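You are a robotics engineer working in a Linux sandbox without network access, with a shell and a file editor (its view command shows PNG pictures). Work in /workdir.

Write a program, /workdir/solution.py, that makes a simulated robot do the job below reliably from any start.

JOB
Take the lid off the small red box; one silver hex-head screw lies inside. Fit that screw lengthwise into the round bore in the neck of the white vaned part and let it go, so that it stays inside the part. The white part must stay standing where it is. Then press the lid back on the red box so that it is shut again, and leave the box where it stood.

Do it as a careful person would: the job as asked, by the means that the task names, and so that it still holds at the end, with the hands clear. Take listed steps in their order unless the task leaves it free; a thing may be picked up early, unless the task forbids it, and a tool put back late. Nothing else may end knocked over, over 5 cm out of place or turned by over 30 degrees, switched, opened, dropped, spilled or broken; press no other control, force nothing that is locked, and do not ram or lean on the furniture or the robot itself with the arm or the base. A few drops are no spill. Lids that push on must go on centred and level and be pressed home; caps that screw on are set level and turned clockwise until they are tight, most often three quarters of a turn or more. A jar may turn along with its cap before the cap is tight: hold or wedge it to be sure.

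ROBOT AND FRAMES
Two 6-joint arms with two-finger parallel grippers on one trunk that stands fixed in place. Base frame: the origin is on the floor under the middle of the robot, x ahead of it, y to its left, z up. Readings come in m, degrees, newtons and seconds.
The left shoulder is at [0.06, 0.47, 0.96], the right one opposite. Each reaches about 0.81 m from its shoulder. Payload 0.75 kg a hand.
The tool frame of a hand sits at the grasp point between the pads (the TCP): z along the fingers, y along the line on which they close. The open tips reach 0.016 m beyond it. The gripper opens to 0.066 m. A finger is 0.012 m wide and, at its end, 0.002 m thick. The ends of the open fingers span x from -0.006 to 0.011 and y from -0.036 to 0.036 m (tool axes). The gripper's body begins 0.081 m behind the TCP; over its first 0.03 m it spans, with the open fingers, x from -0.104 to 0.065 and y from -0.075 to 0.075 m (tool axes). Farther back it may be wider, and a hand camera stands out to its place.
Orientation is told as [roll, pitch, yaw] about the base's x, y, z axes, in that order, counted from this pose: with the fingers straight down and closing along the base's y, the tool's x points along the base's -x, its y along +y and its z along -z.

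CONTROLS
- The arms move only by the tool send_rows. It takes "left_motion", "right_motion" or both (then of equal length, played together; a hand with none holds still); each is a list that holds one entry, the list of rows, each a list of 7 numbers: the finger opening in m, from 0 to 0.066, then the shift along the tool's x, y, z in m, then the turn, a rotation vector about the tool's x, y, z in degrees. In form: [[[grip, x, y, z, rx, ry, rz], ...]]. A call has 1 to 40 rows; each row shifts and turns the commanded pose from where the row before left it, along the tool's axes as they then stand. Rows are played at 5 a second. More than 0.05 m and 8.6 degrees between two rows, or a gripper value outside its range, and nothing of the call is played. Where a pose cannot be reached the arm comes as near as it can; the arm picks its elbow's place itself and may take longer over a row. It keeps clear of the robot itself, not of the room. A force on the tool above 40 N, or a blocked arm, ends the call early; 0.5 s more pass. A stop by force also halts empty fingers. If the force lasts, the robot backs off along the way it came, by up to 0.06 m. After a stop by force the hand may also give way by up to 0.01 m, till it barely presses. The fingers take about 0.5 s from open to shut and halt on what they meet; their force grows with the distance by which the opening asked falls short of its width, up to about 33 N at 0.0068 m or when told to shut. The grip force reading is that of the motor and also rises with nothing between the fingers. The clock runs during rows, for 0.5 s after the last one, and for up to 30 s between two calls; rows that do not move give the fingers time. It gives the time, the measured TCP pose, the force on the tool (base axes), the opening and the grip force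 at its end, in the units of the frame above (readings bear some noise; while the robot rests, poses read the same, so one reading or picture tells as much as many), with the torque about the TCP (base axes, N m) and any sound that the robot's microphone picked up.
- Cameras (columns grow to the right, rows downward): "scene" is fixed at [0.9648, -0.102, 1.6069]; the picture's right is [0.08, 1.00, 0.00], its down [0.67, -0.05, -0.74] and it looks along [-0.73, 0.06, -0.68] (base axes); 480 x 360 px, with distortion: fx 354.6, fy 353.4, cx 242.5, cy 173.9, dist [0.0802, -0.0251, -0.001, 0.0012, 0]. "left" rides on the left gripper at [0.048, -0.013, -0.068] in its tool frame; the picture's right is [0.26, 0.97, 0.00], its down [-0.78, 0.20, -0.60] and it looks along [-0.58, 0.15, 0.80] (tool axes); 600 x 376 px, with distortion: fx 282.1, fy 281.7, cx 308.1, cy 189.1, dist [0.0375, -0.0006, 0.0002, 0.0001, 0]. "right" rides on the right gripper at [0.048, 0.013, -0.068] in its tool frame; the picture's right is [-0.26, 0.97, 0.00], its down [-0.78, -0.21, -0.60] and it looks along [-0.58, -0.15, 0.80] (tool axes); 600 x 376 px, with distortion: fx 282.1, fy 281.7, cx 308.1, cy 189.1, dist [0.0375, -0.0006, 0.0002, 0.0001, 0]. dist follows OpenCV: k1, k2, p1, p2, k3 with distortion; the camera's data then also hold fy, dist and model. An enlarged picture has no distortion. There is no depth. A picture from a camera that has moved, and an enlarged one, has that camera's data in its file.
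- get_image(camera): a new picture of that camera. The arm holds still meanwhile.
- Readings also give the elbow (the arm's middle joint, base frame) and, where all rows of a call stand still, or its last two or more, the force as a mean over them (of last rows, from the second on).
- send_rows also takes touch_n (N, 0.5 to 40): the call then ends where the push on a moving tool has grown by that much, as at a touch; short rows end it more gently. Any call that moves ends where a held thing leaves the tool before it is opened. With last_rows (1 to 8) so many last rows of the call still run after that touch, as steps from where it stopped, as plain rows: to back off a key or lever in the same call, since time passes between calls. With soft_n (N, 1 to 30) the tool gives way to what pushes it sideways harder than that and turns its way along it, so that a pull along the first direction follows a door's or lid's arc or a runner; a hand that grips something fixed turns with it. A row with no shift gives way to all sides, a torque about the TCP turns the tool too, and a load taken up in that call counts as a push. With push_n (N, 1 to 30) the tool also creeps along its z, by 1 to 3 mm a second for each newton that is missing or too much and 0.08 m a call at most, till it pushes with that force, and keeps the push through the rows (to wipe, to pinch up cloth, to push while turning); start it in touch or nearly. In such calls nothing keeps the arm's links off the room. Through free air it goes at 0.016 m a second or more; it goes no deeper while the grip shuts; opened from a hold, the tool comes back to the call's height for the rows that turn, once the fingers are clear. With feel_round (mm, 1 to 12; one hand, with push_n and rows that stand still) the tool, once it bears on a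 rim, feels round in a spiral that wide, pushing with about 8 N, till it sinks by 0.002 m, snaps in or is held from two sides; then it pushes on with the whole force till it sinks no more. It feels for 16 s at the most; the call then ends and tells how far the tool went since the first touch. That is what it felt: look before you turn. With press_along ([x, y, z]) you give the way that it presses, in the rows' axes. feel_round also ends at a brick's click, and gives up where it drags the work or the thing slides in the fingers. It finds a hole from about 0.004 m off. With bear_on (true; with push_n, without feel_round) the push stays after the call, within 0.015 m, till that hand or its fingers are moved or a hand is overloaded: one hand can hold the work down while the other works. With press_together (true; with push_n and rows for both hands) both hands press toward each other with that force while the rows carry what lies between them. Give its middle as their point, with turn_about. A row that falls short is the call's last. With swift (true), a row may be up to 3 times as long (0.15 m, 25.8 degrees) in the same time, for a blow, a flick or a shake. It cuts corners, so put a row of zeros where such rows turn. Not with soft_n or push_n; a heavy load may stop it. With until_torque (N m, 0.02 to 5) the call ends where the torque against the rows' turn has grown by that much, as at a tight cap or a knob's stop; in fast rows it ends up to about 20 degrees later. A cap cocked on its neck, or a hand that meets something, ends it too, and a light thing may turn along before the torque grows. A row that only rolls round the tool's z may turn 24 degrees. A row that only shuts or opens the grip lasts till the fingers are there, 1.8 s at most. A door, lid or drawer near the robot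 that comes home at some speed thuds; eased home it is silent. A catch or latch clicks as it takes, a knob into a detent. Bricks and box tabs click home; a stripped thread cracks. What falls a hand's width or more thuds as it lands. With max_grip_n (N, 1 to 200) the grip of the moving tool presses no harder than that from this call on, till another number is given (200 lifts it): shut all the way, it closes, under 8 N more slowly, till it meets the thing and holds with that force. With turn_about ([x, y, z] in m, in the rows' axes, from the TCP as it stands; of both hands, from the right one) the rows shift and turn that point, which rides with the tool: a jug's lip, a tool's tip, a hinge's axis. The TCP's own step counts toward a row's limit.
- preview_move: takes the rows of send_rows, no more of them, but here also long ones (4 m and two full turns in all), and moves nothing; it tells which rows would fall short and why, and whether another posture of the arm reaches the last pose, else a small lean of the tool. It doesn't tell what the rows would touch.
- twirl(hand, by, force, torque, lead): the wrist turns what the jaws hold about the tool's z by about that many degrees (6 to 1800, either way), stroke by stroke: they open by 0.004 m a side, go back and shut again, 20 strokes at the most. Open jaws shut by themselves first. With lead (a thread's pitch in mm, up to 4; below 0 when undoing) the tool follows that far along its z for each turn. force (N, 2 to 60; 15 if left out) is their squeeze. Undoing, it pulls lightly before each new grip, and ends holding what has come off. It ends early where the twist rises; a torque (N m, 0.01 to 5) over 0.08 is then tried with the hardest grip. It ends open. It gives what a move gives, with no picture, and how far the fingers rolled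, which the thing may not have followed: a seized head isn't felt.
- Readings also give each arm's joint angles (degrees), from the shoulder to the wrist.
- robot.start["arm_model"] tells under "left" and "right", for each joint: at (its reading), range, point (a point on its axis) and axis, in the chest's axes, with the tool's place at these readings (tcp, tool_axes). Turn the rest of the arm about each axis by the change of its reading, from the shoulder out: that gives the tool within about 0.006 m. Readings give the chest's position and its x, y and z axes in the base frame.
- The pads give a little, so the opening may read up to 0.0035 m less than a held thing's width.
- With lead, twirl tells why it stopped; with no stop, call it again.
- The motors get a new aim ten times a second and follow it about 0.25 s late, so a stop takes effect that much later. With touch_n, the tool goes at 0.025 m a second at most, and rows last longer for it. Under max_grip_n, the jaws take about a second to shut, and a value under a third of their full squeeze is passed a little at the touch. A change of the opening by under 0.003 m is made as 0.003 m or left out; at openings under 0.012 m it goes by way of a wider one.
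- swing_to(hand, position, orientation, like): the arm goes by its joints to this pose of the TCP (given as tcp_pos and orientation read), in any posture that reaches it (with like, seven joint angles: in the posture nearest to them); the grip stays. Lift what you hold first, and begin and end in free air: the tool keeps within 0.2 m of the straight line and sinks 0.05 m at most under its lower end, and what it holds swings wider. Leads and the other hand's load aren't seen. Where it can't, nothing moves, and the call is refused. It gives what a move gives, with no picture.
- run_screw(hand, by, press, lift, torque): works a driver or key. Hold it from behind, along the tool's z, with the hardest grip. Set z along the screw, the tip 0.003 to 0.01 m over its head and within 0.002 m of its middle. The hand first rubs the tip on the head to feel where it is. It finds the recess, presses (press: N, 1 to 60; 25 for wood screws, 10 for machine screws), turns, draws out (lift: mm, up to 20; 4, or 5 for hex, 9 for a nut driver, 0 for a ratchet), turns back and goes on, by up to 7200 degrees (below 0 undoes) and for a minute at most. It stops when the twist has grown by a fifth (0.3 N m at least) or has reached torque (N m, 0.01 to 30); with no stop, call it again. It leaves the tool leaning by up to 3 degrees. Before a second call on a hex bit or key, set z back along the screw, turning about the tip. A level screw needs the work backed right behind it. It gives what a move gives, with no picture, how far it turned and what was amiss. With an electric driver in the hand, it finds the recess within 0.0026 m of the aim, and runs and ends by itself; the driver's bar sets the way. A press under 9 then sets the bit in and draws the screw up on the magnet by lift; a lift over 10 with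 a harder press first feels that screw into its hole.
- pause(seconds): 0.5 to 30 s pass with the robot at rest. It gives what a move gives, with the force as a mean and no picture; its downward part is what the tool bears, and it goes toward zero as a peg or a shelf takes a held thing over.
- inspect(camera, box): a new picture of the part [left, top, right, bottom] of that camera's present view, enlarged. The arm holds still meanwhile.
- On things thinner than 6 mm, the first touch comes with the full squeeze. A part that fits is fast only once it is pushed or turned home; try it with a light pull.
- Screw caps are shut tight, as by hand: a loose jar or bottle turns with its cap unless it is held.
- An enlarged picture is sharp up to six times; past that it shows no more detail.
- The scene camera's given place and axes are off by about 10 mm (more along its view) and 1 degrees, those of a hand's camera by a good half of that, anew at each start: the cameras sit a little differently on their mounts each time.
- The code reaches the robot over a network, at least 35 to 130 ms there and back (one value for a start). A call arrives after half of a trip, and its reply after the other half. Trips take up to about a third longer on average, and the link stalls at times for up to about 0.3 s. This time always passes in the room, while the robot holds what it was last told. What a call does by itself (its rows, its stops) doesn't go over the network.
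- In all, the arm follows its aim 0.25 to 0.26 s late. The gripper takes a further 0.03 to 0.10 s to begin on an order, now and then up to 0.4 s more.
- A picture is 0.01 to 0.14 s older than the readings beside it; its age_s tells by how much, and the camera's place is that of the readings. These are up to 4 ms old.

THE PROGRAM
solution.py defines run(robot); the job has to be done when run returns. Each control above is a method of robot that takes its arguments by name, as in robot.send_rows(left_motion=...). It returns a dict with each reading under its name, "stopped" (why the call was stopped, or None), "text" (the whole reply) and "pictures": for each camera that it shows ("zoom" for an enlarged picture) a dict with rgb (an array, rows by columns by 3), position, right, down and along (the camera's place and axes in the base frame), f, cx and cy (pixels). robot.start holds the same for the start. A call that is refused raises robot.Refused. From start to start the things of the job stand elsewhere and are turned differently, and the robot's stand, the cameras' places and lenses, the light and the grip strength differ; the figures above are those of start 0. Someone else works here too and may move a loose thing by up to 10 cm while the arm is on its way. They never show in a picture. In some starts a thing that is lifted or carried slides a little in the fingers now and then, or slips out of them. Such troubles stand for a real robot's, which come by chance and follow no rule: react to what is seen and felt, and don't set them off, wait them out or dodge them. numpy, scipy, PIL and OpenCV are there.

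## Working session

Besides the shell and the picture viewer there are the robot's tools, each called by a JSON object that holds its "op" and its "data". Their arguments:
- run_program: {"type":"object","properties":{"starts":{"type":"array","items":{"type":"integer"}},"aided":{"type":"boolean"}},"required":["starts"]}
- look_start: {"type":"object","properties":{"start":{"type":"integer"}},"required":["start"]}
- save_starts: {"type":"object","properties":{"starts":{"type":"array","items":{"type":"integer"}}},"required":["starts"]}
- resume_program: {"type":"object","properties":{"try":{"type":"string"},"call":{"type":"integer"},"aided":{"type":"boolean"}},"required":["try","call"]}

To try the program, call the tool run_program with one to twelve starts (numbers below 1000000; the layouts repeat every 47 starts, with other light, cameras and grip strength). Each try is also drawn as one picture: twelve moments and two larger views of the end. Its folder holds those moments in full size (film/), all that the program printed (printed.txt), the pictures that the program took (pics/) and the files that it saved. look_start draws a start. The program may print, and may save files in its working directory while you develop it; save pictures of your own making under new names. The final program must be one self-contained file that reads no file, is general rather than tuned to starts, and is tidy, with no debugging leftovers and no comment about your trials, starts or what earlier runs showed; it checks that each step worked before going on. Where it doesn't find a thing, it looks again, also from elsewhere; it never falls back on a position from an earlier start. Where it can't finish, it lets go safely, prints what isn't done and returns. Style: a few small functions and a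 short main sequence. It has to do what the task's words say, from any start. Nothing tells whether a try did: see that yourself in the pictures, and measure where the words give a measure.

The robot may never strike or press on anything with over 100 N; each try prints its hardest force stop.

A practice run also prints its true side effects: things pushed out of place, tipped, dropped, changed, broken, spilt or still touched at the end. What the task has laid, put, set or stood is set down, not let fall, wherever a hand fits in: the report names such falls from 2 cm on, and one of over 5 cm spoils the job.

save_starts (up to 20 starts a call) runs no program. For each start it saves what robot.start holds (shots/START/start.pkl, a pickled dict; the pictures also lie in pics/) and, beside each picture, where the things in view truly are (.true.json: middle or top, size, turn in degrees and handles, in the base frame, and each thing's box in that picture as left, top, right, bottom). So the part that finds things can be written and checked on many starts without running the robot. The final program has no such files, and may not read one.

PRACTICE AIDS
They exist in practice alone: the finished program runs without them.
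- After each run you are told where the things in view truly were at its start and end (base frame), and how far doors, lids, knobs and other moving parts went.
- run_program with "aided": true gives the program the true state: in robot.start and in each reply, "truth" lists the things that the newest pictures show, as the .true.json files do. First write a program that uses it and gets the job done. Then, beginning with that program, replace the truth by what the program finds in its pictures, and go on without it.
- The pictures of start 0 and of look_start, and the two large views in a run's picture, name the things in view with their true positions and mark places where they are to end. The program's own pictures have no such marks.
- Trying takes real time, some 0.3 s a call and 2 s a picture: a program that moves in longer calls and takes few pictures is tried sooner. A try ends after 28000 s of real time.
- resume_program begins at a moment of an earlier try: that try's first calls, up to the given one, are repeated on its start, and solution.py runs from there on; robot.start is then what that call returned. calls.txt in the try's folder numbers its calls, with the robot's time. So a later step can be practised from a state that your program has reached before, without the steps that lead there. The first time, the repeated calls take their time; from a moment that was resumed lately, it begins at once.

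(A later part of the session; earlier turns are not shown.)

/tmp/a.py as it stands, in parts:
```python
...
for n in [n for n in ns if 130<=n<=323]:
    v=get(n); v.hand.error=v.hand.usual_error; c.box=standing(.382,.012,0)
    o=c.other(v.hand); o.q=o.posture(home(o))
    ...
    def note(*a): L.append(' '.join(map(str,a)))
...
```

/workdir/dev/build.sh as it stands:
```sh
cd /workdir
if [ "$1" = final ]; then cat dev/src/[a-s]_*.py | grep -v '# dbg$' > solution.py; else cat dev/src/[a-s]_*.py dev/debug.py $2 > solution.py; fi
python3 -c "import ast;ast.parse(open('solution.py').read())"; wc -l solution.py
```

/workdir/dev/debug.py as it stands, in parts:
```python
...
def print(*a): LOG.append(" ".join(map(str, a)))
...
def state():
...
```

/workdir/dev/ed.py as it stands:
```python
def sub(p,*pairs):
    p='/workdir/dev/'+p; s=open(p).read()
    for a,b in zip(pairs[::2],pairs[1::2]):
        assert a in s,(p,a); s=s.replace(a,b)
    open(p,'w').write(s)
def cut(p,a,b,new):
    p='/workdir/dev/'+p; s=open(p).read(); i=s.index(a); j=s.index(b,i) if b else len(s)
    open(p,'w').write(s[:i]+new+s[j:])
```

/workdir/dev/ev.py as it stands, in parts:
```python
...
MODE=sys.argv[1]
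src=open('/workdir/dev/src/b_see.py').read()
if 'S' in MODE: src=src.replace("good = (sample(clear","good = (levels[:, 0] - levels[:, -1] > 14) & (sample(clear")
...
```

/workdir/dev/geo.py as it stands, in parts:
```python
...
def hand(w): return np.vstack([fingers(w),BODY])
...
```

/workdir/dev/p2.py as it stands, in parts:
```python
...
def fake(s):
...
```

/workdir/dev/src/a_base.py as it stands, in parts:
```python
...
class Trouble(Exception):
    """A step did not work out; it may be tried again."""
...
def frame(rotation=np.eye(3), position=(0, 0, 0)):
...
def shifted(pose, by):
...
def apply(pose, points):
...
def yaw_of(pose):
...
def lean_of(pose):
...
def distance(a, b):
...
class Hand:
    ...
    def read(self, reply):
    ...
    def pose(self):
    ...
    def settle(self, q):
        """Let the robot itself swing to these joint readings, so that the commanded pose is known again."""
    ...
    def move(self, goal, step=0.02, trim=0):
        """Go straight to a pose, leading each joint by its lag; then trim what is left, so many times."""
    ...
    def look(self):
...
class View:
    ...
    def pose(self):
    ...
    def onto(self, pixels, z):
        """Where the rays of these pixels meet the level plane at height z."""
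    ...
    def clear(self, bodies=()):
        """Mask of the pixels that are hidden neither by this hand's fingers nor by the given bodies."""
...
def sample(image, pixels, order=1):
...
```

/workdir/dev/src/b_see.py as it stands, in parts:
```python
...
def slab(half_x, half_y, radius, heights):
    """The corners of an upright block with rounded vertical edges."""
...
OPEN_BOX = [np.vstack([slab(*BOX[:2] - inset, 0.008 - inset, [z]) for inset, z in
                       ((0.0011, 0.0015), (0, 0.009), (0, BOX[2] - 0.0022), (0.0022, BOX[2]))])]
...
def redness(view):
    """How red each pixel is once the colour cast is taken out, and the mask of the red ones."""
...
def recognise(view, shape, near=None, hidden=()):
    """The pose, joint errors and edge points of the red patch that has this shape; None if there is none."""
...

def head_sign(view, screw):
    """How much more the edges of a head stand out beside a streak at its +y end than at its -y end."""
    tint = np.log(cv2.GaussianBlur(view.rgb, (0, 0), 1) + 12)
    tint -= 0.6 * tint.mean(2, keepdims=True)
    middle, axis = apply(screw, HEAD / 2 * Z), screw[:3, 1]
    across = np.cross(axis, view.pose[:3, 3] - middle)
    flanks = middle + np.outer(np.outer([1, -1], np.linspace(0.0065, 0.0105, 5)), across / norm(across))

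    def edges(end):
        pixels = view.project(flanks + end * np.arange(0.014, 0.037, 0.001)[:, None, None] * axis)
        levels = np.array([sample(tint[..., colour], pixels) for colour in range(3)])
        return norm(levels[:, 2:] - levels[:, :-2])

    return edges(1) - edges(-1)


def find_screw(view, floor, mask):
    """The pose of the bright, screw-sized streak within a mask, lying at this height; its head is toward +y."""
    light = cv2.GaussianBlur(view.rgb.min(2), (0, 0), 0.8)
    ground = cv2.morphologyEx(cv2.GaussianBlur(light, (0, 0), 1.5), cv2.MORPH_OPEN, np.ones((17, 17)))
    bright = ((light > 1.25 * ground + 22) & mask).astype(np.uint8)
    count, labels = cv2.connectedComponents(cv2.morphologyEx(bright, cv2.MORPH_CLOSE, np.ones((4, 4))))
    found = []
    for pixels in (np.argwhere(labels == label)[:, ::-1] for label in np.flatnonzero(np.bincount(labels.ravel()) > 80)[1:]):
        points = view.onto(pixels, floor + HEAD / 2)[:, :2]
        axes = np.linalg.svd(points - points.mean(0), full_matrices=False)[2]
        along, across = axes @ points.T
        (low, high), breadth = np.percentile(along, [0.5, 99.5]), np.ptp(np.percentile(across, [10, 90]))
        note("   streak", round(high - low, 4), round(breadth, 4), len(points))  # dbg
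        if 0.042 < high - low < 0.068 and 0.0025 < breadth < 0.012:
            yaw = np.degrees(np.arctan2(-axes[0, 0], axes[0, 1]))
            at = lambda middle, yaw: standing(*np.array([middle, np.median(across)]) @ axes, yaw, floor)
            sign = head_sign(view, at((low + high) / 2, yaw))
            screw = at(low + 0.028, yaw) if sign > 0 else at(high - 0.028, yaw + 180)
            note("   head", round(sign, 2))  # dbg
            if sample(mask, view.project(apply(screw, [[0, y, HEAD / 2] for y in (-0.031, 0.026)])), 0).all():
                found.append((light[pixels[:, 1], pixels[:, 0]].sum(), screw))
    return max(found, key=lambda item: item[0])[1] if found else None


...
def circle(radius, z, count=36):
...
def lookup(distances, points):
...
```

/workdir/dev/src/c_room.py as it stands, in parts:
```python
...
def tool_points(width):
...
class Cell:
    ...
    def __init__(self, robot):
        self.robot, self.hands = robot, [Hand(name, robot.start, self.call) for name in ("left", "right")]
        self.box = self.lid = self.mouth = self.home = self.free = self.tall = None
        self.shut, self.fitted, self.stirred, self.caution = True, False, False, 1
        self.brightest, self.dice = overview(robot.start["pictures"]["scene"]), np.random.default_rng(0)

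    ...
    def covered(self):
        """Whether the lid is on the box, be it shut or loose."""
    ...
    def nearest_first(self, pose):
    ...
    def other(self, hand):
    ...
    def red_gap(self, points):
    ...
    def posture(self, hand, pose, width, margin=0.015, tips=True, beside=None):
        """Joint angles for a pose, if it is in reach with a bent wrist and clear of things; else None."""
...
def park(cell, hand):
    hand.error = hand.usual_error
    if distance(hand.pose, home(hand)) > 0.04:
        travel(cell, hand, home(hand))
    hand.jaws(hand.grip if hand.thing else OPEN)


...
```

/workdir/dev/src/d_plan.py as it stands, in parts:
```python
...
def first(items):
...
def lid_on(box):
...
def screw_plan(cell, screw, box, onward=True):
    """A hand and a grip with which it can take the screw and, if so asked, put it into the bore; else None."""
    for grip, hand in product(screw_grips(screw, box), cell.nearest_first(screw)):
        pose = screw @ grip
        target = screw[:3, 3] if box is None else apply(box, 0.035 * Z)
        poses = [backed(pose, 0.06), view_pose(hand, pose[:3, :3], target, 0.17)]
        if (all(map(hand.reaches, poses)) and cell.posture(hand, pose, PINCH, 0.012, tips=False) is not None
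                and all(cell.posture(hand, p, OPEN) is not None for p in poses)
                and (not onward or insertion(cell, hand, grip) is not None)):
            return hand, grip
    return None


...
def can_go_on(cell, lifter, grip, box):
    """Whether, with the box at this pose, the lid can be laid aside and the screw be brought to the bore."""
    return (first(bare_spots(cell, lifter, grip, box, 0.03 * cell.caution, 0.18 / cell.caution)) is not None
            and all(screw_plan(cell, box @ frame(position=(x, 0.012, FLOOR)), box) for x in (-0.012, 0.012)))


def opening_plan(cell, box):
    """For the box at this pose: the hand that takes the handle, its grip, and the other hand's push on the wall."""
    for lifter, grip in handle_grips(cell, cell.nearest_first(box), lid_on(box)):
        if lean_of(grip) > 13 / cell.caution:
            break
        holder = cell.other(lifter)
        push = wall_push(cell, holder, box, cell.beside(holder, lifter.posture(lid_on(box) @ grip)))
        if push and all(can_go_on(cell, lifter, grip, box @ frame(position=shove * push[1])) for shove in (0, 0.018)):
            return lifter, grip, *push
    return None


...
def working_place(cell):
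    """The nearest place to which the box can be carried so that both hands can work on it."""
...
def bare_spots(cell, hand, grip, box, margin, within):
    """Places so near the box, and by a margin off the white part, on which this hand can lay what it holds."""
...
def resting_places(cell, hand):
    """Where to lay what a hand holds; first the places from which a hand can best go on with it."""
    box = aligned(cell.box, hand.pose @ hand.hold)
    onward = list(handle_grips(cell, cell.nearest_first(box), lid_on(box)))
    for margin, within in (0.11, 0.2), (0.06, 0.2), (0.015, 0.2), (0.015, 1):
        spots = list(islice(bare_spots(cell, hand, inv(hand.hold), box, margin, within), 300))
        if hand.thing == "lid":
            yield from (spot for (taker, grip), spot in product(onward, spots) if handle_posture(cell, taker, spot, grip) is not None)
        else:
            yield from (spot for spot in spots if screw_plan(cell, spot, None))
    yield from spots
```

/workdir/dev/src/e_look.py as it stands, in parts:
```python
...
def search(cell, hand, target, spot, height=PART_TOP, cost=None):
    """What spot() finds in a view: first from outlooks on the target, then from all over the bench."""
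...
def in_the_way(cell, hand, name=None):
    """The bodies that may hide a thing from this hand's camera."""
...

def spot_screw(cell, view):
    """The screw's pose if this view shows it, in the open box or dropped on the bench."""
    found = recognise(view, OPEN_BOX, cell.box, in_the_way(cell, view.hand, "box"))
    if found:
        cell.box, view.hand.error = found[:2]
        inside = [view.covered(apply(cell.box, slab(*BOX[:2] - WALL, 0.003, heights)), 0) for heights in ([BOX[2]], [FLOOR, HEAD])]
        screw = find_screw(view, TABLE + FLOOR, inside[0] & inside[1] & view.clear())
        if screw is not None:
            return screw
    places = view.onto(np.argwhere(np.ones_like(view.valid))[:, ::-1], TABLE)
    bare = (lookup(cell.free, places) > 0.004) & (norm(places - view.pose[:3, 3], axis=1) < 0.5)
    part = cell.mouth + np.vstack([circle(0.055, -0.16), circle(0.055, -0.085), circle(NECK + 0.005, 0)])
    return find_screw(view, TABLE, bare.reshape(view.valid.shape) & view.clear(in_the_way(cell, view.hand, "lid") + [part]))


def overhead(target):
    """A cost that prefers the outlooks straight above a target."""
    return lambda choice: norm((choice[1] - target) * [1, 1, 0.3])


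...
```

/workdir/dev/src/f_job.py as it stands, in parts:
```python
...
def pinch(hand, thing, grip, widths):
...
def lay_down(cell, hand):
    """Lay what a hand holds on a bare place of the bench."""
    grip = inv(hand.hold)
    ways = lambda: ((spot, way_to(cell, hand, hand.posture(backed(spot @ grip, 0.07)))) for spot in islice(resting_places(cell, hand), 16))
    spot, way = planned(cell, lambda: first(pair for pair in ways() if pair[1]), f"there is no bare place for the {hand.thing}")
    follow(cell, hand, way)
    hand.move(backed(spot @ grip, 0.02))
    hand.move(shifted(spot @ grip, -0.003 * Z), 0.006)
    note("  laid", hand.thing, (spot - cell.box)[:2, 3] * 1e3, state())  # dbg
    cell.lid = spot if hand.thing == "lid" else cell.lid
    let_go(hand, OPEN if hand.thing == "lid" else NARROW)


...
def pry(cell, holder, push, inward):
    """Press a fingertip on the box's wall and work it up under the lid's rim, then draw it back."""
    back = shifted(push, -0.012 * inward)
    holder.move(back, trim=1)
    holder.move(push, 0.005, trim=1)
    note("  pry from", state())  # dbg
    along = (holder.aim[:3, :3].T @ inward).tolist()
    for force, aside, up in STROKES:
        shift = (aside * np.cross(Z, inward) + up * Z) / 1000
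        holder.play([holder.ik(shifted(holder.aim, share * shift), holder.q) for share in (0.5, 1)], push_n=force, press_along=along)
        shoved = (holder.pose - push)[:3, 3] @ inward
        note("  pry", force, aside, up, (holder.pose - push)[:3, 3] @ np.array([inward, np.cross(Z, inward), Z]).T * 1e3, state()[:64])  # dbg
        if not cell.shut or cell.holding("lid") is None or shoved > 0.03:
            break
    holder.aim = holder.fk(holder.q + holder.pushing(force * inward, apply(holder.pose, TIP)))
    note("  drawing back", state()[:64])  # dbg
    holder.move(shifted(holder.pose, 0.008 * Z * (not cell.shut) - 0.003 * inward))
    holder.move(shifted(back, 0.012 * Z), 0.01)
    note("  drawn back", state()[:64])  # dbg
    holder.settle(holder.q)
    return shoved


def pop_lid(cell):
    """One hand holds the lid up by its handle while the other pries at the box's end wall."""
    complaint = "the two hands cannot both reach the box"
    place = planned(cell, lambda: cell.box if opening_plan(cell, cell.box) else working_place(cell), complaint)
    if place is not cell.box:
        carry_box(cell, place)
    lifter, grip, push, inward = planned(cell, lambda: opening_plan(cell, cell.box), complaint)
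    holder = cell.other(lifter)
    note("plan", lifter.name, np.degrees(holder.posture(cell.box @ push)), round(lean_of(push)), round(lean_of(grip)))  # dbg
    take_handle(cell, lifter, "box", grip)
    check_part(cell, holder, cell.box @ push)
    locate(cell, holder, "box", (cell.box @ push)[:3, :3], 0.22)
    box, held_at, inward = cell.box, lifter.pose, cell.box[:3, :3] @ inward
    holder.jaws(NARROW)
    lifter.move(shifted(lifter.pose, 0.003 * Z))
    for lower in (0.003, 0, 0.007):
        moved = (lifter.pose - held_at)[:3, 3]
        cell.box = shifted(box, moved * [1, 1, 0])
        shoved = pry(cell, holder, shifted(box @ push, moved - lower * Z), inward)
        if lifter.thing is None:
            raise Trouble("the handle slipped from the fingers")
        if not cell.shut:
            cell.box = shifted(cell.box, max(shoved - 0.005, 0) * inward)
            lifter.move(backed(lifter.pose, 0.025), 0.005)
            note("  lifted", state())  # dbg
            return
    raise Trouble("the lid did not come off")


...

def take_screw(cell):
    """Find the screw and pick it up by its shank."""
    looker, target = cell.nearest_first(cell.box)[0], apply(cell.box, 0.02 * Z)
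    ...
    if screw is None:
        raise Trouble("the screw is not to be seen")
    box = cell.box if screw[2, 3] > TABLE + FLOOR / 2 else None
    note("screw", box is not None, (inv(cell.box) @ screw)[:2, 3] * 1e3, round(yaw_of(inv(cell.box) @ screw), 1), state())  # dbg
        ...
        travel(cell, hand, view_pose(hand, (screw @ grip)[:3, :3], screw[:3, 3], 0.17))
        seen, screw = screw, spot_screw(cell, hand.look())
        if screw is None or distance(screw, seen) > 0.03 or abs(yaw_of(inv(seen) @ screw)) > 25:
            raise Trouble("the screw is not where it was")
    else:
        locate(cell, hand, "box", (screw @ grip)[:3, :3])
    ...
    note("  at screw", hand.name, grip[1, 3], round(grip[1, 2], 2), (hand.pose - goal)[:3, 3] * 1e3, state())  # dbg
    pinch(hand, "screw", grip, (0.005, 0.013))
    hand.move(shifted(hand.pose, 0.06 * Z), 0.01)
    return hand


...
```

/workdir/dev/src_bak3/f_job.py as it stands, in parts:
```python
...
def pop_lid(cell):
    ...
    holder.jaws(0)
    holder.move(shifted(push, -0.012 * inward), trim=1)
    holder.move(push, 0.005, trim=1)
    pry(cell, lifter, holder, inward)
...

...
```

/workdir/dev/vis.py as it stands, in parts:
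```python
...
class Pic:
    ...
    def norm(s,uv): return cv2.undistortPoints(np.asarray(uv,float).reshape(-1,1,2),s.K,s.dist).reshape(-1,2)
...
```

```bash
cd /workdir && grep -A14 "pry from" runs/113_start5/printed.txt | sed 's/\.0\b//g; s/  */ /g' | cut -c1-200; cat runs/*/printed.txt | grep "TEXT" | sed 's/TEXT [0-9]*//; s/[0-9.]\+/N/g' | sort | uniq -c | sort -rn | head -20 | cut -c1-260
```

```text
 66 pry from B(431 114 811 y-90 t0) L(431 115 843 y-90 t0) W(376 307 860 y61 t0)
 67 pry 5 0 4 [ 1.5 -4.1 2.9] B(432 115 811 y-90 t1) L(432 115 844 y-90 t1) W(376.
 68 pry 8 0 4 [ 4.1 -6.4 5.8] B(434 118 811 y-90 t1) L(434 118 844 y-90 t1) W(376.
 69 pry 9 0 4 [ 5.7 -8.3 6.9] B(435 120 811 y-90 t1) L(435 119 844 y-90 t1) W(376.
 70 pry 9 0 3 [ 7. -9.5 8.4] B(436 121 812 y-90 t1) L(436 121 844 y-90 t1) W(376.
 TEXT 71 heard: pop
 71 pry 9 14 0 [15.8 7.7 2. ] B(436 120 802 y-90 t0) L(432 117 846 y-90 t1) W(376.
 74 lifted B(450 84 802 y-91 t0) L(432 115 874 y-90 t1) W(376 307 860 y61 t0)
 74 route right 4
 79 laid lid [ -80. -160.] B(471 -12 802 y-106 t0) L(341 -33 790 y-90 t0) W(376 307 860 y61 t0)
 82 done take_lid_off B(471 -12 802 y-106 t0) L(342 -33 790 y-90 t0) W(376 307 860 y61 t0)
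 88 streak 0.0102 0.0058 100
 98 streak 0.0524 0.0079 190
 98 head 0.05
 98 screw True [-1.1 10.2] 179.4 B(471 -12 802 y-106 t0) L~(342 -33 790 y-90 t0) S(474 0 793 y-105 t0) W(376 307 860 y61 t0)
     79     heard: pop
     63     heard: snap
     27     left joints allow a turn about the tool's z of: [N, -N]
     24     taken
     24     right joints allow a turn about the tool's z of: [N, -N]
      8     stopped in row N (right hand): the force on the tool passed its limit at N N (the readings are from after the stop); the commanded pose is now the measured one
      7     stopped in row N (right hand): the held thing left the tool; the commanded pose is now the measured one
      7     stopped in row N (left hand): the held thing left the tool; the commanded pose is now the measured one
      7     stopped in row N (left hand): the force on the tool passed its limit at N N (the readings are from after the stop); the commanded pose is now the measured one
      7     heard: thud
      6     right hand out of reach, approached as far as the arm can: row N (row N: joint N at its end (N is at the shoulder); short by N m and N degrees)
      5     stops so far: N
      5     hardest press of base, trunk or arm so far: N N
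      2     the left forearm leant on something, up to N N
      2     N times; it has an f, cx and cy of its own
      1     the right wrist leant on something, up to N N
      1     the right forearm leant on something, up to N N
      1     stops so far: N, the hardest at N N
      1     stopped in row N (right hand): the arm was blocked (forearm on something outside); the commanded pose is now the measured one
      1     stopped (right hand): the held thing left the tool; the commanded pose is now the measured one
```

```bash
cd /workdir && for f in runs/11[46]_*/log.txt; do echo $f | cut -d/ -f2; grep -A3 "heard: pop" $f | tail -3 | sed 's/\.0\b//g; s/  */ /g; s/ [SW]~*(.*//' | cut -c1-120; done
```

```text
114_start0
 64 pry 8 0 4 [11.9 3. 2.4] B(434 86 802 y-90 t0) L(433 75 843 y-90 t0)
 64 drawing back B(434 86 802 y-90 t0) L(433 75 843 y-90 t0)
 66 drawn back B(434 86 802 y-90 t0) L(433 75 844 y-90 t0)
114_start23
 99 pry 9 0 4 [14.8 -3.1 3.6] B(401 -29 802 y-85 t0) L(396 -18 845 y-91 t0)
 99 drawing back B(401 -29 802 y-85 t0) L(396 -18 845 y-91 t0)
101 drawn back B(401 -29 802 y-85 t0) L(395 -18 845 y-91 t0)
114_start24
 68 pry 9 0 4 [16.3 4. 3.1] B(440 -2 802 y-90 t0) L(437 -9 849 y-90 t1)
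 68 drawing back B(440 -2 802 y-90 t0) L(437 -9 849 y-90 t1)
 70 drawn back B(440 -2 802 y-90 t0) L(436 -12 851 y-90 t1)
114_start4
 94 pry 8 0 4 [ 8.2 -1. 2.8] B(406 -41 802 y-87 t0) L(403 -34 843 y-89 t0)
 94 drawing back B(406 -41 802 y-87 t0) L(403 -34 843 y-89 t0)
 96 drawn back B(406 -41 802 y-86 t0) L(402 -32 844 y-89 t0)
114_start42
178 pry 9 0 3 [ 8.8 1.5 13. ] B(409 -226 802 y-68 t0) L(407 -224 845 y-70 t1)
178 drawing back B(409 -226 802 y-68 t0) L(407 -224 845 y-70 t1)
180 drawn back B(409 -226 802 y-68 t0) L(405 -220 846 y-70 t1)
114_start5
 78 pry 9 0 4 [12.2 -4. 11.1] B(439 123 802 y-90 t0) L(437 121 850 y-90 t1)
 78 drawing back B(439 123 802 y-90 t0) L(437 121 850 y-90 t1)
 80 drawn back B(439 123 802 y-90 t0) L(434 117 851 y-90 t1)
116_start103
122 pry 9 -28 0 [19.7 1.4 13.9] B(474 -112 802 y-65 t0) L(468 -106 852 y-70 t1)
122 drawing back B(474 -112 802 y-65 t0) L(468 -106 852 y-70 t1)
124 drawn back B(474 -112 802 y-65 t0) L(457 -94 853 y-70 t1)
116_start104
 74 pry 8 0 4 [10.8 4. 2.5] B(376 7 802 y-90 t0) L(374 -1 844 y-90 t0)
 74 drawing back B(376 7 802 y-90 t0) L(374 -1 844 y-90 t0)
 76 drawn back B(376 7 802 y-90 t0) L(374 -2 845 y-90 t0)
116_start105
106 pry 9 14 0 [14.6 8.5 10.4] B(438 -108 802 y-51 t0) L(437 -106 851 y-51 t1)
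106 drawing back B(438 -108 802 y-51 t0) L(437 -106 851 y-51 t1)
108 drawn back B(438 -108 802 y-51 t0) L(431 -100 851 y-50 t0)
116_start106
122 pry 9 0 3 [12.4 1.2 11.4] B(491 -157 803 y-65 t0) L(489 -153 845 y-70 t0)
122 drawing back B(491 -157 803 y-65 t0) L(489 -153 845 y-70 t0)
124 drawn back B(491 -156 802 y-65 t0) L(482 -142 845 y-69 t1)
116_start107
101 pry 9 14 0 [16.6 13.9 4.6] B(439 -141 802 y-88 t0) L(438 -136 847 y-91 t1)
101 drawing back B(439 -141 802 y-88 t0) L(438 -136 847 y-91 t1)
103 drawn back B(439 -141 802 y-88 t0) L(432 -128 848 y-90 t1)
116_start96
 88 pry 9 0 3 [14.3 -0.7 7.6] B(435 119 802 y-90 t0) L(433 112 844 y-90 t0)
 88 drawing back B(435 119 802 y-90 t0) L(433 112 844 y-90 t0)
 90 drawn back B(439 110 802 y-88 t0) L(432 110 845 y-90 t0)
```

```bash
cd /workdir && cat /tmp/q3.py | head -30; python3 - <<'E'
exec(open('/workdir/dev/ed.py').read())
sub('src/f_job.py','''    back = shifted(push, -0.012 * inward)
    holder.move(back, trim=1)
''','''    holder.move(shifted(push, -0.012 * inward), trim=1)
''','''    holder.move(shifted(holder.pose, 0.008 * Z * (not cell.shut) - 0.003 * inward))
    holder.move(shifted(back, 0.012 * Z), 0.01)
''','''    raised = shifted(holder.pose, 0.008 * Z * (not cell.shut))
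    for back in (0.003, shoved + 0.012):
        holder.move(shifted(raised, -back * inward), 0.01)
''','''            raise Trouble("the handle slipped from the fingers")
''','''            raise Trouble("the handle slipped from the fingers")
        lifter.settle(lifter.command)
        note("  settled", (lifter.pose - held_at)[:3, 3] * 1e3, state()[:64])  # dbg
''')
cut('src/f_job.py','def take_screw(cell):','    box = cell.box if screw[2, 3]','''def look_for_screw(cell):
    """The screw's pose: in the box, or on the bench as seen from close above it."""
    for _ in range(3):
        near = cell.box if cell.screw is None else cell.screw
        looker, target = cell.nearest_first(near)[0], apply(near, 0.02 * Z)
        park(cell, cell.other(looker))
        cell.screw = search(cell, looker, target, partial(spot_screw, cell), TABLE + 0.08, overhead(target))
        if cell.screw is None:
            break
        if distance(cell.screw, near) < 0.04 or cell.screw[2, 3] > TABLE:
            return cell.screw
    raise Trouble("the screw is not to be seen")


def take_screw(cell):
    """Find the screw and pick it up by its shank."""
    screw = look_for_screw(cell)
''')
sub('src/f_job.py','''    box = cell.box if screw[2, 3] > TABLE + FLOOR / 2 else None''','''    box = cell.box if screw[2, 3] > TABLE else None''',
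'''        seen, screw = screw, spot_screw(cell, hand.look())
        if screw is None or distance(screw, seen) > 0.03 or abs(yaw_of(inv(seen) @ screw)) > 25:
            raise Trouble("the screw is not where it was")
''','''        screw = screw_on_bench(cell, hand.look())
        if screw is None or distance(screw, cell.screw) > 0.03 or abs(yaw_of(inv(cell.screw) @ screw)) > 25:
            raise Trouble("the screw is not where it was")
''','''    pinch(hand, "screw", grip, (0.005, 0.013))
''','''    pinch(hand, "screw", grip, (0.005, 0.013))
    cell.screw = None
''','''    cell.lid = spot if hand.thing == "lid" else cell.lid
''','''    setattr(cell, hand.thing, spot)
''','''        if hand.thing == "lid":
            lay_down(cell, hand)
        park(cell, hand)''','''        hand.error = hand.usual_error
        if hand.thing == "lid":
            lay_down(cell, hand)
        park(cell, hand)''')
sub('src/c_room.py','self.box = self.lid = self.mouth','self.box = self.lid = self.screw = self.mouth')
cut('src/e_look.py','def spot_screw(cell, view):','def overhead(target):','''def screw_on_bench(cell, view):
    places = view.onto(np.argwhere(np.ones_like(view.valid))[:, ::-1], TABLE)
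    bare = (lookup(cell.free, places) > 0.004) & (norm(places - view.pose[:3, 3], axis=1) < 0.5)
    part = cell.mouth + np.vstack([circle(0.055, -0.16), circle(0.055, -0.085), circle(NECK + 0.005, 0)])
    mask = bare.reshape(view.valid.shape) & view.clear(in_the_way(cell, view.hand, "screw") + [part])
    return find_screw(view, TABLE, mask, mask & (cv2.dilate(redness(view)[1], np.ones((9, 9))) == 0))


def spot_screw(cell, view):
    """The screw's pose if this view shows it, in the open box or on the bench."""
    found = recognise(view, OPEN_BOX, cell.box, in_the_way(cell, view.hand, "box"))
    if found:
        box, view.hand.error = found[:2]
        inside = [view.covered(apply(box, slab(*BOX[:2] - WALL, 0.003, heights)), 0) for heights in ([BOX[2]], [FLOOR, HEAD])]
        screw = find_screw(view, TABLE + FLOOR, inside[0] & inside[1] & view.clear(), view.clear())
        if screw is not None:
            cell.box = box
            return screw
    view.hand.error = view.hand.usual_error
    return screw_on_bench(cell, view)


''')
sub('src/b_see.py','def head_sign(view, screw):','def head_sign(view, screw, usable):',
'''        return norm(levels[:, 2:] - levels[:, :-2])''','''        seen = sample(usable, pixels, 0)
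        return norm((levels[:, 2:] - levels[:, :-2]) * seen[2:] * seen[:-2])''',
'def find_screw(view, floor, mask):','def find_screw(view, floor, mask, usable):','head_sign(view, at((low + high) / 2, yaw))','head_sign(view, at((low + high) / 2, yaw), usable)')
sub('src/d_plan.py','''        if push and all(can_go_on(cell, lifter, grip, box @ frame(position=shove * push[1])) for shove in (0, 0.018)):
            return lifter, grip, *push''','''        if push and all(can_go_on(cell, lifter, grip, box @ frame(position=shove * push[1])) for shove in (0, 0.018)):
            return lifter, grip, *push''','''    return (first(bare_spots(cell, lifter, grip, box, 0.03 * cell.caution, 0.18 / cell.caution)) is not None
''','''    return (cell.posture(lifter, lid_on(box) @ grip, OPEN, tips=False) is not None
            and first(bare_spots(cell, lifter, grip, box, 0.03 * cell.caution, 0.18 / cell.caution)) is not None
''','"""Whether, with the box at this pose, the lid can be laid aside','"""Whether, with the box at this pose, the lid can be held and laid aside,')
E
sed -i 's/c.box=standing(.382,.012,0)/c.box=standing(.382,.012,0); c.lid=standing(.377,.17,0)/' /tmp/a.py; python3 /tmp/a.py | cut -c1-160
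```

```text
import sys; S=list(map(int,sys.argv[1:])); sys.argv=['x']
exec(open('/workdir/dev/p2.py').read().split("if __name__")[0])
rng=np.random.default_rng(1)
for s in S:
    c=fake(s); box=c.box; t=time.time()
    c.box=box if opening_plan(c,box) else working_place(c)
    if c.box is None: print(s,'NO PLACE'); continue
    A,grip,push,inw=opening_plan(c,c.box); t0=time.time()-t; st=c.box
    A.q=A.ik(backed(lid_on(c.box)@grip,.035),A.posture(lid_on(c.box)@grip)); A.thing='lid'; A.hold=inv(grip); A.grip=0; c.shut=False
    c.box=shifted(c.box,.012*c.box[:3,:3]@inw); t=time.time()
    for k,spot in enumerate(islice(resting_places(c,A),8)):
        w=way_to(c,A,A.posture(backed(spot@grip,.07)))
        if w: break
    else: print(s,'NO SPOT'); continue
    t1=time.time()-t
    A.thing=None; A.grip=OPEN; A.q=A.posture(home(A)); c.lid=spot
    print(s,box[:2,3],(st-box)[:2,3],round(yaw_of(st)),A.name[0],round(lean_of(grip)),'spot',k,(spot-c.box)[:2,3],round(t0),round(t1),end=' | ',flush=True)
    m0=c.mouth
    for trial in range(4):
        while True:
            a=rng.uniform(0,6.28); c.mouth=m0+rng.uniform(.06,.1)*np.array([np.cos(a),np.sin(a),0])
            if from_part(apply(c.box,POINTS['lid']),c.mouth)>.03 and from_part(apply(c.lid,POINTS['lid']),c.mouth)>.01 and c.mouth[0]>.3: break
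        screw=c.box@frame(position=(0,.012,FLOOR))
        if screw_plan(c,screw,c.box): print('ok',end=' '); continue
        p=screw_plan(c,screw,c.box,False)
        if not p: print('UNREACH',end=' '); continue
        h,g=p; h.thing='screw'; h.hold=inv(g); h.grip=0; t=time.time()
        for c.caution in (1,.6,.3):
            sp=next(resting_places(c,h),None); pl=sp is not None and screw_plan(c,sp,None)
            if pl: break
132 left [251. 188.] dist 0.31 None 0.0 ['   streak 0.0299 0.0048 83']
138 left [282.  37.] dist 0.46 None 0.0 ['   streak 0.0456 0.0052 105', '   head -0.52']
149 right [307. 158.] dist 0.42 (array([6.43, 7.25]), -176) 0.0 ['   streak 0.049 0.0051 123', '   head 0.03']
151 right [394. 139.] dist 0.42 None 0.0 ['   streak 0.0489 0.0044 128', '   head 0.43']
157 right [363. 146.] dist 0.17 (array([4.75, 4.98]), -178) 0.0 ['   streak 0.0527 0.0049 835', '   head 0.39']
165 left [266. 202.] dist 0.33 None 0.0 []
182 right [307. 160.] dist 0.42 (array([6.58, 8.08]), -176) 0.0 ['   streak 0.0493 0.0051 126', '   head 0.01']
184 right [394. 138.] dist 0.42 None 0.0 ['   streak 0.048 0.0049 138', '   head 0.43']
193 right [349. 153.] dist 0.18 (array([4.62, 4.59]), -179) 0.0 ['   streak 0.052 0.0047 694', '   head 0.19']
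222 left [250. 186.] dist 0.31 None 0.0 []
239 right [313. 144.] dist 0.41 (array([ 6.23, 12.9 ]), 3) 0.0 ['   streak 0.0497 0.0047 133', '   head -0.06']
241 right [401. 124.] dist 0.42 None 0.0 ['   streak 0.0394 0.0046 114']
243 right [506.  99.] dist 0.46 (array([ 3.11, 13.44]), 5) 0.0 ['   streak 0.0492 0.0049 181', '   head 0.07']
246 right [273.  73.] dist 0.15 (array([4.81, 5.88]), -176) 0.0 ['   streak 0.0532 0.005 1144', '   head -0.35']
253 left [246. 176.] dist 0.29 None 0.0 []
256 left [291.  37.] dist 0.44 None 0.0 ['   streak 0.0335 0.0053 87']
259 left [335.  95.] dist 0.45 None 0.0 []
270 right [312. 146.] dist 0.41 (array([6.41, 7.34]), -177) 0.0 ['   streak 0.0511 0.0048 136', '   head 0.28']
272 right [404. 122.] dist 0.42 None 0.0 ['   streak 0.035 0.0049 112']
274 right [505.  98.] dist 0.46 (array([ 3.29, 14.09]), 4) 0.0 ['   streak 0.0487 0.0051 185', '   head -0.06']
278 right [357. 150.] dist 0.18 None 0.0 ['   streak 0.0511 0.0048 745', '   head 0.41']
284 right [380. 174.] dist 0.24 (array([6.04, 5.04]), -177) 0.0 ['   streak 0.0098 0.007 228', '   streak 0.052 0.0049 439', '   head 0.32']
286 right [218. 110.] dist 0.22 (array([6.3, 7.2]), -178) 0.0 ['   streak 0.009 0.0064 125', '   streak 0.0556 0.0076 608', '   head -1.71']
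290 right [340. 126.] dist 0.16 (array([4.64, 3.55]), 180) 0.0 ['   streak 0.0512 0.0046 903', '   head 0.59']
298 left [250. 181.] dist 0.30 None 0.0 []
301 left [287.  36.] dist 0.44 None 0.0 []
304 left [333.  91.] dist 0.46 None 0.0 []
315 right [312. 147.] dist 0.41 (array([6.3 , 7.16]), -177) 0.0 ['   streak 0.0498 0.0046 127', '   head 0.33']
317 right [405. 122.] dist 0.42 None 0.0 ['   streak 0.0344 0.0046 104']
319 right [506. 100.] dist 0.46 (array([3.6 , 7.18]), -175) 0.0 ['   streak 0.05 0.0052 192', '   head 0.02']
323 right [353. 154.] dist 0.18 None 0.0 ['   streak 0.0517 0.0047 703', '   head 0.41']
```

```bash
cd /workdir && python3 - <<'E'
exec(open('/workdir/dev/ed.py').read())
sub('src/f_job.py','''        screw = screw_on_bench(cell, hand.look())
        if screw is None or distance(screw, cell.screw) > 0.03 or abs(yaw_of(inv(cell.screw) @ screw)) > 25:
            raise Trouble("the screw is not where it was")
''','''        closer = screw_on_bench(cell, hand.look())
        if closer is not None and distance(closer, screw) < 0.02 and abs(yaw_of(inv(screw) @ closer)) < 25:
            screw = closer
''')
sub('src/d_plan.py','''                and all(cell.posture(hand, p, OPEN) is not None for p in poses)
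                and (not onward''','''                and all(cell.posture(hand, p, OPEN) is not None for p in poses)
                and (box is not None or cell.red_gap(apply(pose, tool_points(PINCH))) > 0.002)
                and (not onward''')
E
cat > /tmp/q4.py <<'E'
import sys; S=list(range(int(sys.argv[1]),47,2)); sys.argv=['x']
exec(open('/workdir/dev/p2.py').read().split("if __name__")[0])
for s in S:
    c=fake(s); box=c.box; t=time.time()
    for c.caution in (1,.6,.3):
        c.box=box; st=box if opening_plan(c,box) else working_place(c)
        if st is not None: break
    if st is None: print(s,'NO PLACE'); continue
    c.box=st; A,grip,push,inw=opening_plan(c,c.box)
    print(f"{s}:{'' if c.caution==1 else c.caution}{A.name[0]}{round(lean_of(grip))}",*([] if st is box else [((st-box)[:2,3]*1e3).round().astype(int),round(yaw_of(st)),'%ds'%(time.time()-t)]),end='; ',flush=True)
E
(python3 /tmp/q4.py 0 > /tmp/o0 & python3 /tmp/q4.py 1 > /tmp/o1; wait); cat /tmp/o0; echo; cat /tmp/o1; echo; bash dev/build.sh
```

```text
0:l0; 2:l0; 4:r0 [-30  30] 0 20s; 6:r0 [0 0] 20 0s; 8:r0; 10:l0; 12:r0 [0 0] 60 3s; 14:r12 [0 0] 20 0s; 16:r0; 18:l12; 20:r0 [-30 -60] 0 3s; 22:r0; 24:l12; 26:r12 [0 0] 40 1s; 28:l0; 30:r0 [0 0] 20 0s; 32:r0 [  0 -30] 20 2s; 34:r0 [0 0] 20 1s; 36:r0 [0 0] 20 0s; 38:l0; 40:r0 [  0 -30] 20 1s; 42:r0 [-30  30] 20 3s; 44:r12 [-30 -60] 20 8s; 46:r12 [-30 -30] 20 3s; 
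1:r0 [0 0] 20 1s; 3:r0 [-60  60] 0 2s; 5:l0; 7:r12 [-30  30] 0 2s; 9:r0 [-30   0] 20 1s; 11:r0 [0 0] 40 1s; 13:r0; 15:r0 [0 0] 40 1s; 17:r0; 19:r0 [0 0] 20 0s; 21:r0 [-30   0] 0 7s; 23:r0 [-30  30] 0 11s; 25:r0 [0 0] 40 1s; 27:r0 [-60 -60] 20 3s; 29:r0 [0 0] 20 0s; 31:r12 [-60   0] 20 8s; 33:r0 [-60 -30] 20 5s; 35:r0; 37:r0 [0 0] 40 1s; 39:r0 [ 30 -30] 20 4s; 41:l0; 43:r0 [-60 -30] 40 8s; 45:r0 [0 0] 20 0s; 
1647 solution.py
```

{"op": "run_program", "data": {"starts": [104,108,109,110,111,112,113,115], "aided": true}}

```text
start 104: the program ran to its end; ended at 550 s after 319 calls; force stops 0; side effects: none; picture: runs/122_start104/film.png
truly, at the start (base frame, m): parts box middle [0.372, 0.0, 0.802], turned -90.0 degrees; calibration master middle [0.457, 0.15, 0.86], turned 33.0 degrees; parts box lid middle [0.372, 0.0, 0.835], turned -90.0 degrees; data plug middle [0.6, 0.326, 1.226], turned -120.0 degrees; trigger plug middle [0.609, 0.331, 1.268], turned -120.0 degrees; wing nut middle [0.312, 0.35, 0.79], turned -90.0 degrees; green data cable middle [0.604, 0.391, 1.241]; grey trigger cable middle [0.604, 0.382, 1.27]; swirler casting middle [0.61, -0.085, 0.86], turned 170.0 degrees; swirler casting middle [0.62, 0.055, 0.86], turned -170.0 degrees
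truly, at the end (base frame, m): parts box middle [0.375, -0.002, 0.802], turned -90.0 degrees; calibration master middle [0.457, 0.15, 0.86], turned 33.0 degrees; data plug middle [0.6, 0.326, 1.226], turned -120.0 degrees; green data cable middle [0.604, 0.391, 1.241]; grey trigger cable middle [0.604, 0.382, 1.27]; trigger plug middle [0.609, 0.331, 1.268], turned -120.0 degrees
truly, parts that move: camera box data socket slides from 0 (shut) to 0 (open) mm: -0 at the start, -0 to -0 on the way, -0 at the end
cpu 17 sim 550.4 calls 319 | B(375.0 -2.0 802.0 y-90 t0) L~(375.0 -2.0 835.0 y-90 t0) S~(457.0 151.0 834.0 y58 t94) W(457.0 150.0 860.0 y33 t0)

start 108: the program ran to its end; ended at 471 s after 257 calls; force stops 0; side effects: none; picture: runs/122_start108/film.png
truly, at the start (base frame, m): parts box middle [0.43, -0.016, 0.802], turned -90.0 degrees; calibration master middle [0.494, 0.152, 0.86], turned 61.0 degrees; parts box lid middle [0.43, -0.016, 0.835], turned -90.0 degrees; data plug middle [0.6, 0.226, 1.226], turned -120.0 degrees; green data cable middle [0.604, 0.291, 1.241]; wing nut middle [0.37, 0.334, 0.79], turned -90.0 degrees; swirler casting middle [0.61, -0.185, 0.86], turned 170.0 degrees
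truly, at the end (base frame, m): parts box middle [0.432, -0.015, 0.802], turned -90.0 degrees; calibration master middle [0.494, 0.152, 0.86], turned 61.0 degrees; green data cable middle [0.604, 0.291, 1.241]; data plug middle [0.6, 0.226, 1.226], turned -120.0 degrees
cpu 15 sim 470.9 calls 257 | B(432.0 -15.0 802.0 y-90 t0) L~(432.0 -15.0 835.0 y-90 t0) S~(495.0 154.0 834.0 y4 t94) W(494.0 152.0 860.0 y61 t0)

start 109: the program ran to its end; ended at 447 s after 257 calls; force stops 0; side effects: none; picture: runs/122_start109/film.png
truly, at the start (base frame, m): parts box middle [0.43, -0.094, 0.802], turned -90.0 degrees; calibration master middle [0.446, 0.051, 0.86], turned 53.0 degrees; parts box lid middle [0.43, -0.094, 0.835], turned -90.0 degrees; wing nut middle [0.37, 0.256, 0.79], turned -90.0 degrees; swirler casting middle [0.62, 0.055, 0.86], turned -170.0 degrees; swirler casting middle [0.61, -0.085, 0.86], turned 170.0 degrees
truly, at the end (base frame, m): parts box middle [0.43, -0.094, 0.802], turned -90.0 degrees; calibration master middle [0.446, 0.051, 0.86], turned 53.0 degrees; parts box lid middle [0.43, -0.094, 0.835], turned -90.0 degrees
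cpu 15 sim 446.8 calls 257 | B(430.0 -94.0 802.0 y-90 t0) L(430.0 -94.0 835.0 y-90 t0) S~(447.0 52.0 834.0 y-85 t94) W(446.0 51.0 860.0 y53 t0)

start 110: the program ran to its end; ended at 378 s after 174 calls; force stops 0; side effects: none; picture: runs/122_start110/film.png
truly, at the start (base frame, m): parts box middle [0.43, -0.062, 0.802], turned -90.0 degrees; calibration master middle [0.537, 0.125, 0.86], turned 55.0 degrees; parts box lid middle [0.43, -0.062, 0.835], turned -90.0 degrees; wing nut middle [0.37, 0.288, 0.79], turned -90.0 degrees
truly, at the end (base frame, m): parts box middle [0.433, -0.071, 0.802], turned -89.0 degrees; calibration master middle [0.537, 0.125, 0.86], turned 55.0 degrees; wing nut middle [0.37, 0.288, 0.79], turned -90.0 degrees; parts box lid middle [0.433, -0.071, 0.835], turned -89.0 degrees
truly, parts that move: camera box data socket slides from 0 (shut) to 0 (open) mm: -0 at the start, -0 to -0 on the way, -0 at the end; camera box trigger socket slides from 0 (shut) to 0 (open) mm: 0 at the start, 0 to 0 on the way, 0 at the end
cpu 12 sim 377.6 calls 174 | B(433.0 -71.0 802.0 y-89 t0) L(433.0 -71.0 835.0 y-89 t0) S~(536.0 123.0 834.0 y-61 t94) W(537.0 125.0 860.0 y55 t0)

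start 111: the program ran to its end; ended at 397 s after 200 calls; force stops 0; side effects: none; picture: runs/122_start111/film.png
truly, at the start (base frame, m): parts box middle [0.43, -0.092, 0.802], turned -90.0 degrees; calibration master middle [0.332, 0.146, 0.86], turned 17.0 degrees; parts box lid middle [0.43, -0.092, 0.835], turned -90.0 degrees; wing nut middle [0.37, 0.258, 0.79], turned -90.0 degrees; swirler casting middle [0.61, -0.085, 0.86], turned 170.0 degrees
truly, at the end (base frame, m): parts box middle [0.429, -0.093, 0.802], turned -90.0 degrees; calibration master middle [0.332, 0.146, 0.86], turned 17.0 degrees; parts box lid middle [0.429, -0.093, 0.835], turned -90.0 degrees
cpu 19 sim 397.0 calls 200 | B(429.0 -93.0 802.0 y-90 t0) L(429.0 -93.0 835.0 y-90 t0) S~(333.0 146.0 834.0 y-45 t94) W(332.0 146.0 860.0 y17 t0)

start 112: the program ran to its end; ended at 446 s after 246 calls; force stops 0; side effects: none; picture: runs/122_start112/film.png
truly, at the start (base frame, m): parts box middle [0.43, 0.057, 0.802], turned -90.0 degrees; calibration master middle [0.422, 0.201, 0.86], turned 54.0 degrees; data plug middle [0.6, 0.226, 1.226], turned -120.0 degrees; green data cable middle [0.604, 0.291, 1.241]; parts box lid middle [0.43, 0.057, 0.835], turned -90.0 degrees; trigger plug middle [0.609, 0.231, 1.268], turned -120.0 degrees; camera box data socket middle [0.629, 0.209, 1.226], slid to -0.0 (shut 0.0, open 0.0); grey trigger cable middle [0.604, 0.282, 1.27]; camera box trigger socket middle [0.637, 0.215, 1.268], slid to 0.0 (shut 0.0, open 0.0); wing nut middle [0.37, 0.407, 0.79], turned -90.0 degrees; black link cable middle [0.657, 0.389, 1.161]; swirler casting middle [0.62, -0.045, 0.86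], turned -170.0 degrees; swirler casting middle [0.61, -0.185, 0.86], turned 170.0 degrees
truly, at the end (base frame, m): parts box middle [0.432, 0.056, 0.802], turned -90.0 degrees; calibration master middle [0.422, 0.201, 0.86], turned 54.0 degrees; green data cable middle [0.604, 0.291, 1.241]; data plug middle [0.6, 0.226, 1.226], turned -120.0 degrees; grey trigger cable middle [0.604, 0.282, 1.27]; black link cable middle [0.657, 0.389, 1.161]; trigger plug middle [0.609, 0.231, 1.268], turned -120.0 degrees; camera box data socket middle [0.629, 0.209, 1.226], slid to -0.0 (shut 0.0, open 0.0); camera box trigger socket middle [0.637, 0.215, 1.268], slid to 0.0 (shut 0.0, open 0.0)
truly, parts that move: camera box data socket slides from 0 (shut) to 0 (open) mm: -0 at the start, -0 to -0 on the way, -0 at the end; camera box trigger socket slides from 0 (shut) to 0 (open) mm: 0 at the start, 0 to 0 on the way, 0 at the end; spray can button slides from 0 (shut) to 4 (open) mm: -0 at the start, -0 to -0 on the way, -0 at the end
cpu 16 sim 446.4 calls 246 | B(432.0 56.0 802.0 y-90 t0) L~(432.0 56.0 835.0 y-90 t0) S~(419.0 201.0 834.0 y134 t94) W(422.0 201.0 860.0 y54 t0)

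start 113: the program ran to its end; ended at 468 s after 252 calls; force stops 0; side effects: none; picture: runs/122_start113/film.png
truly, at the start (base frame, m): parts box middle [0.43, -0.167, 0.802], turned -90.0 degrees; calibration master middle [0.476, 0.05, 0.86], turned -176.0 degrees; parts box lid middle [0.43, -0.167, 0.835], turned -90.0 degrees; wing nut middle [0.37, 0.183, 0.79], turned -90.0 degrees; data plug middle [0.6, 0.326, 1.226], turned -120.0 degrees; camera box data socket middle [0.629, 0.309, 1.226], slid to -0.0 (shut 0.0, open 0.0); swirler casting middle [0.62, 0.055, 0.86], turned -170.0 degrees; swirler casting middle [0.61, -0.085, 0.86], turned 170.0 degrees
truly, at the end (base frame, m): parts box middle [0.429, -0.165, 0.802], turned -90.0 degrees; calibration master middle [0.476, 0.05, 0.86], turned -176.0 degrees; data plug middle [0.6, 0.326, 1.226], turned -120.0 degrees; green data cable middle [0.604, 0.391, 1.241]; camera box data socket middle [0.629, 0.309, 1.226], slid to -0.0 (shut 0.0, open 0.0); wing nut middle [0.37, 0.183, 0.79], turned -90.0 degrees; parts box lid middle [0.429, -0.165, 0.835], turned -90.0 degrees; black link cable middle [0.657, 0.489, 1.161]
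truly, parts that move: camera box data socket slides from 0 (shut) to 0 (open) mm: -0 at the start, -0 to -0 on the way, -0 at the end
cpu 13 sim 468.1 calls 252 | B(429.0 -165.0 802.0 y-90 t0) L(429.0 -165.0 835.0 y-90 t0) S~(479.0 49.0 834.0 y-32 t94) W(476.0 50.0 860.0 y-176 t0)

start 115: the program ran to its end; ended at 422 s after 215 calls; force stops 0; side effects: none; picture: runs/122_start115/film.png
truly, at the start (base frame, m): parts box middle [0.41, -0.05, 0.802], turned -90.0 degrees; calibration master middle [0.477, 0.222, 0.86], turned 85.0 degrees; data plug middle [0.55, 0.276, 1.226], turned -120.0 degrees; trigger plug middle [0.559, 0.281, 1.268], turned -120.0 degrees; green data cable middle [0.554, 0.341, 1.241]; grey trigger cable middle [0.554, 0.332, 1.27]; parts box lid middle [0.41, -0.05, 0.835], turned -90.0 degrees; wing nut middle [0.35, 0.3, 0.79], turned -90.0 degrees; swirler casting middle [0.56, -0.135, 0.86], turned 170.0 degrees; swirler casting middle [0.57, 0.005, 0.86], turned -170.0 degrees; scanner box middle [0.705, 0.291, 1.23], turned -120.0 degrees
truly, at the end (base frame, m): parts box middle [0.409, -0.051, 0.802], turned -89.0 degrees; calibration master middle [0.477, 0.222, 0.86], turned 85.0 degrees; green data cable middle [0.554, 0.341, 1.241]; data plug middle [0.55, 0.276, 1.226], turned -120.0 degrees; grey trigger cable middle [0.554, 0.332, 1.27]; trigger plug middle [0.559, 0.281, 1.268], turned -120.0 degrees; wing nut middle [0.35, 0.3, 0.79], turned -90.0 degrees; parts box lid middle [0.409, -0.051, 0.835], turned -89.0 degrees
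cpu 24 sim 422.0 calls 215 | B(409.0 -51.0 802.0 y-89 t0) L(409.0 -51.0 835.0 y-89 t0) S~(476.0 219.0 834.0 y-121 t94) W(477.0 222.0 860.0 y85 t0)
```

```bash
cd /workdir && cat > dev/sum.py <<'E'
import glob,re,sys,numpy as np
for f in sorted(glob.glob(f'/workdir/runs/{sys.argv[1]}_*/log.txt'),key=lambda f:int(re.search(r'start(\d+)',f)[1])):
    L=open(f).read().splitlines(); s=int(re.search(r'start(\d+)',f)[1]); B=lambda l:np.array(re.search(r'B~?\((\S+) (\S+) (\S+)',l).groups(),float)
    rounds=[]
    for l in L:
        if 'pry from' in l: rounds.append([B(l)])
        elif re.search(r'\d+ +(pry|drawn|drawing)',l) and rounds: rounds[-1].append(B(l))
    n=lambda p:sum(bool(re.search(p,l)) for l in L)
    pr=' '.join('%d:%.0f/%.0f'%(len(r)-3,max(np.linalg.norm((b-rounds[0][0])[:2]) for b in r),np.linalg.norm((r[-1]-r[-2])[:2])) for r in rounds)
    print(s,s%47,'pry',pr,'press',n(' pressed'),'carry',n(' carry'),'glance',[int(l.split()[2]) for l in L if ' glance' in l and int(l.split()[2])>15],'nomouth',n('no mouth'),'caution',n('caution'),'held',[re.search(r'held lid (\[.*?\])',l)[1].replace(' ',',').replace(',,',',') for l in L if 'held lid' in l],'trouble',n(r'^\w+: '))
E
python3 dev/sum.py 122; grep -h settled runs/122_*/log.txt | cut -c1-120
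```

```text
104 10 pry 9:30/24 9:27/26 9:29/6 press 2 carry 1 glance [24] nomouth 0 caution 0 held ['[-3.6,-0.2,-1.4]'] trouble 0
108 14 pry 3:12/0 press 1 carry 2 glance [] nomouth 0 caution 0 held ['[-1.2,-0.1,-1.1]'] trouble 0
109 15 pry 5:12/0 press 1 carry 2 glance [] nomouth 0 caution 0 held ['[,0.9,-0.2,-2.6]'] trouble 0
110 16 pry 4:11/0 press 1 carry 0 glance [] nomouth 0 caution 0 held ['[,0.3,0.,-0.1]'] trouble 0
111 17 pry 4:7/0 press 1 carry 1 glance [] nomouth 0 caution 0 held ['[,0.6,0.,-0.,]'] trouble 0
112 18 pry 4:15/0 press 1 carry 1 glance [] nomouth 0 caution 0 held ['[,0.3,-0.,-2.3]'] trouble 0
113 19 pry 4:8/0 press 1 carry 2 glance [] nomouth 0 caution 0 held ['[,0.1,-0.1,-0.1]'] trouble 0
115 21 pry 9:19/18 4:17/4 press 1 carry 2 glance [] nomouth 0 caution 0 held ['[-2.3,0.1,-0.1]'] trouble 0
 88   settled [ 1.8 -0.7 12.5] B(373.0 0.0 816.0 y-90 t1) L(373.0 0.0 849.0 y-90 t1) W(457.0 15
105   settled [ 1.8 -0.8 15.6] B(373.0 -1.0 819.0 y-91 t1) L(373.0 0.0 852.0 y-91 t1) W(457.0 1
122   settled [ 2.  -1.  16.4] B(393.0 14.0 802.0 y-92 t0) L(373.0 0.0 852.0 y-91 t1) W(457.0 1
124   settled [ 3.   1.2 11.3] B(439.0 -21.0 802.0 y-66 t0) L(432.0 -13.0 848.0 y-71 t1) W(494.
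121   settled [ 2.3  0.5 11.1] B(441.0 -101.0 802.0 y-52 t0) L(433.0 -92.0 848.0 y-51 t1) W(446
 91   settled [ 0.3  2.4 10.8] B(434.0 -72.0 802.0 y-88 t0) L(429.0 -59.0 846.0 y-90 t1) W(537.
 90   settled [ 2.2  1.1 11.1] B(439.0 -96.0 802.0 y-91 t0) L(434.0 -90.0 849.0 y-90 t1) W(332.
 84   settled [ 0.6 -3.   9.3] B(437.0 69.0 802.0 y-91 t0) L(432.0 53.0 845.0 y-91 t1) W(422.0 
119   settled [1.  2.7 7.4] B(440.0 -170.0 802.0 y-68 t0) L(435.0 -162.0 844.0 y-70 t1) W(47
104   settled [2.6 0.7 9.2] B(384.0 -48.0 812.0 y-90 t0) L(384.0 -48.0 845.0 y-90 t0) W(477.
116   settled [ 2.8  0.9 11.8] B(394.0 -60.0 802.0 y-88 t0) L(384.0 -48.0 848.0 y-90 t1) W(477.
```

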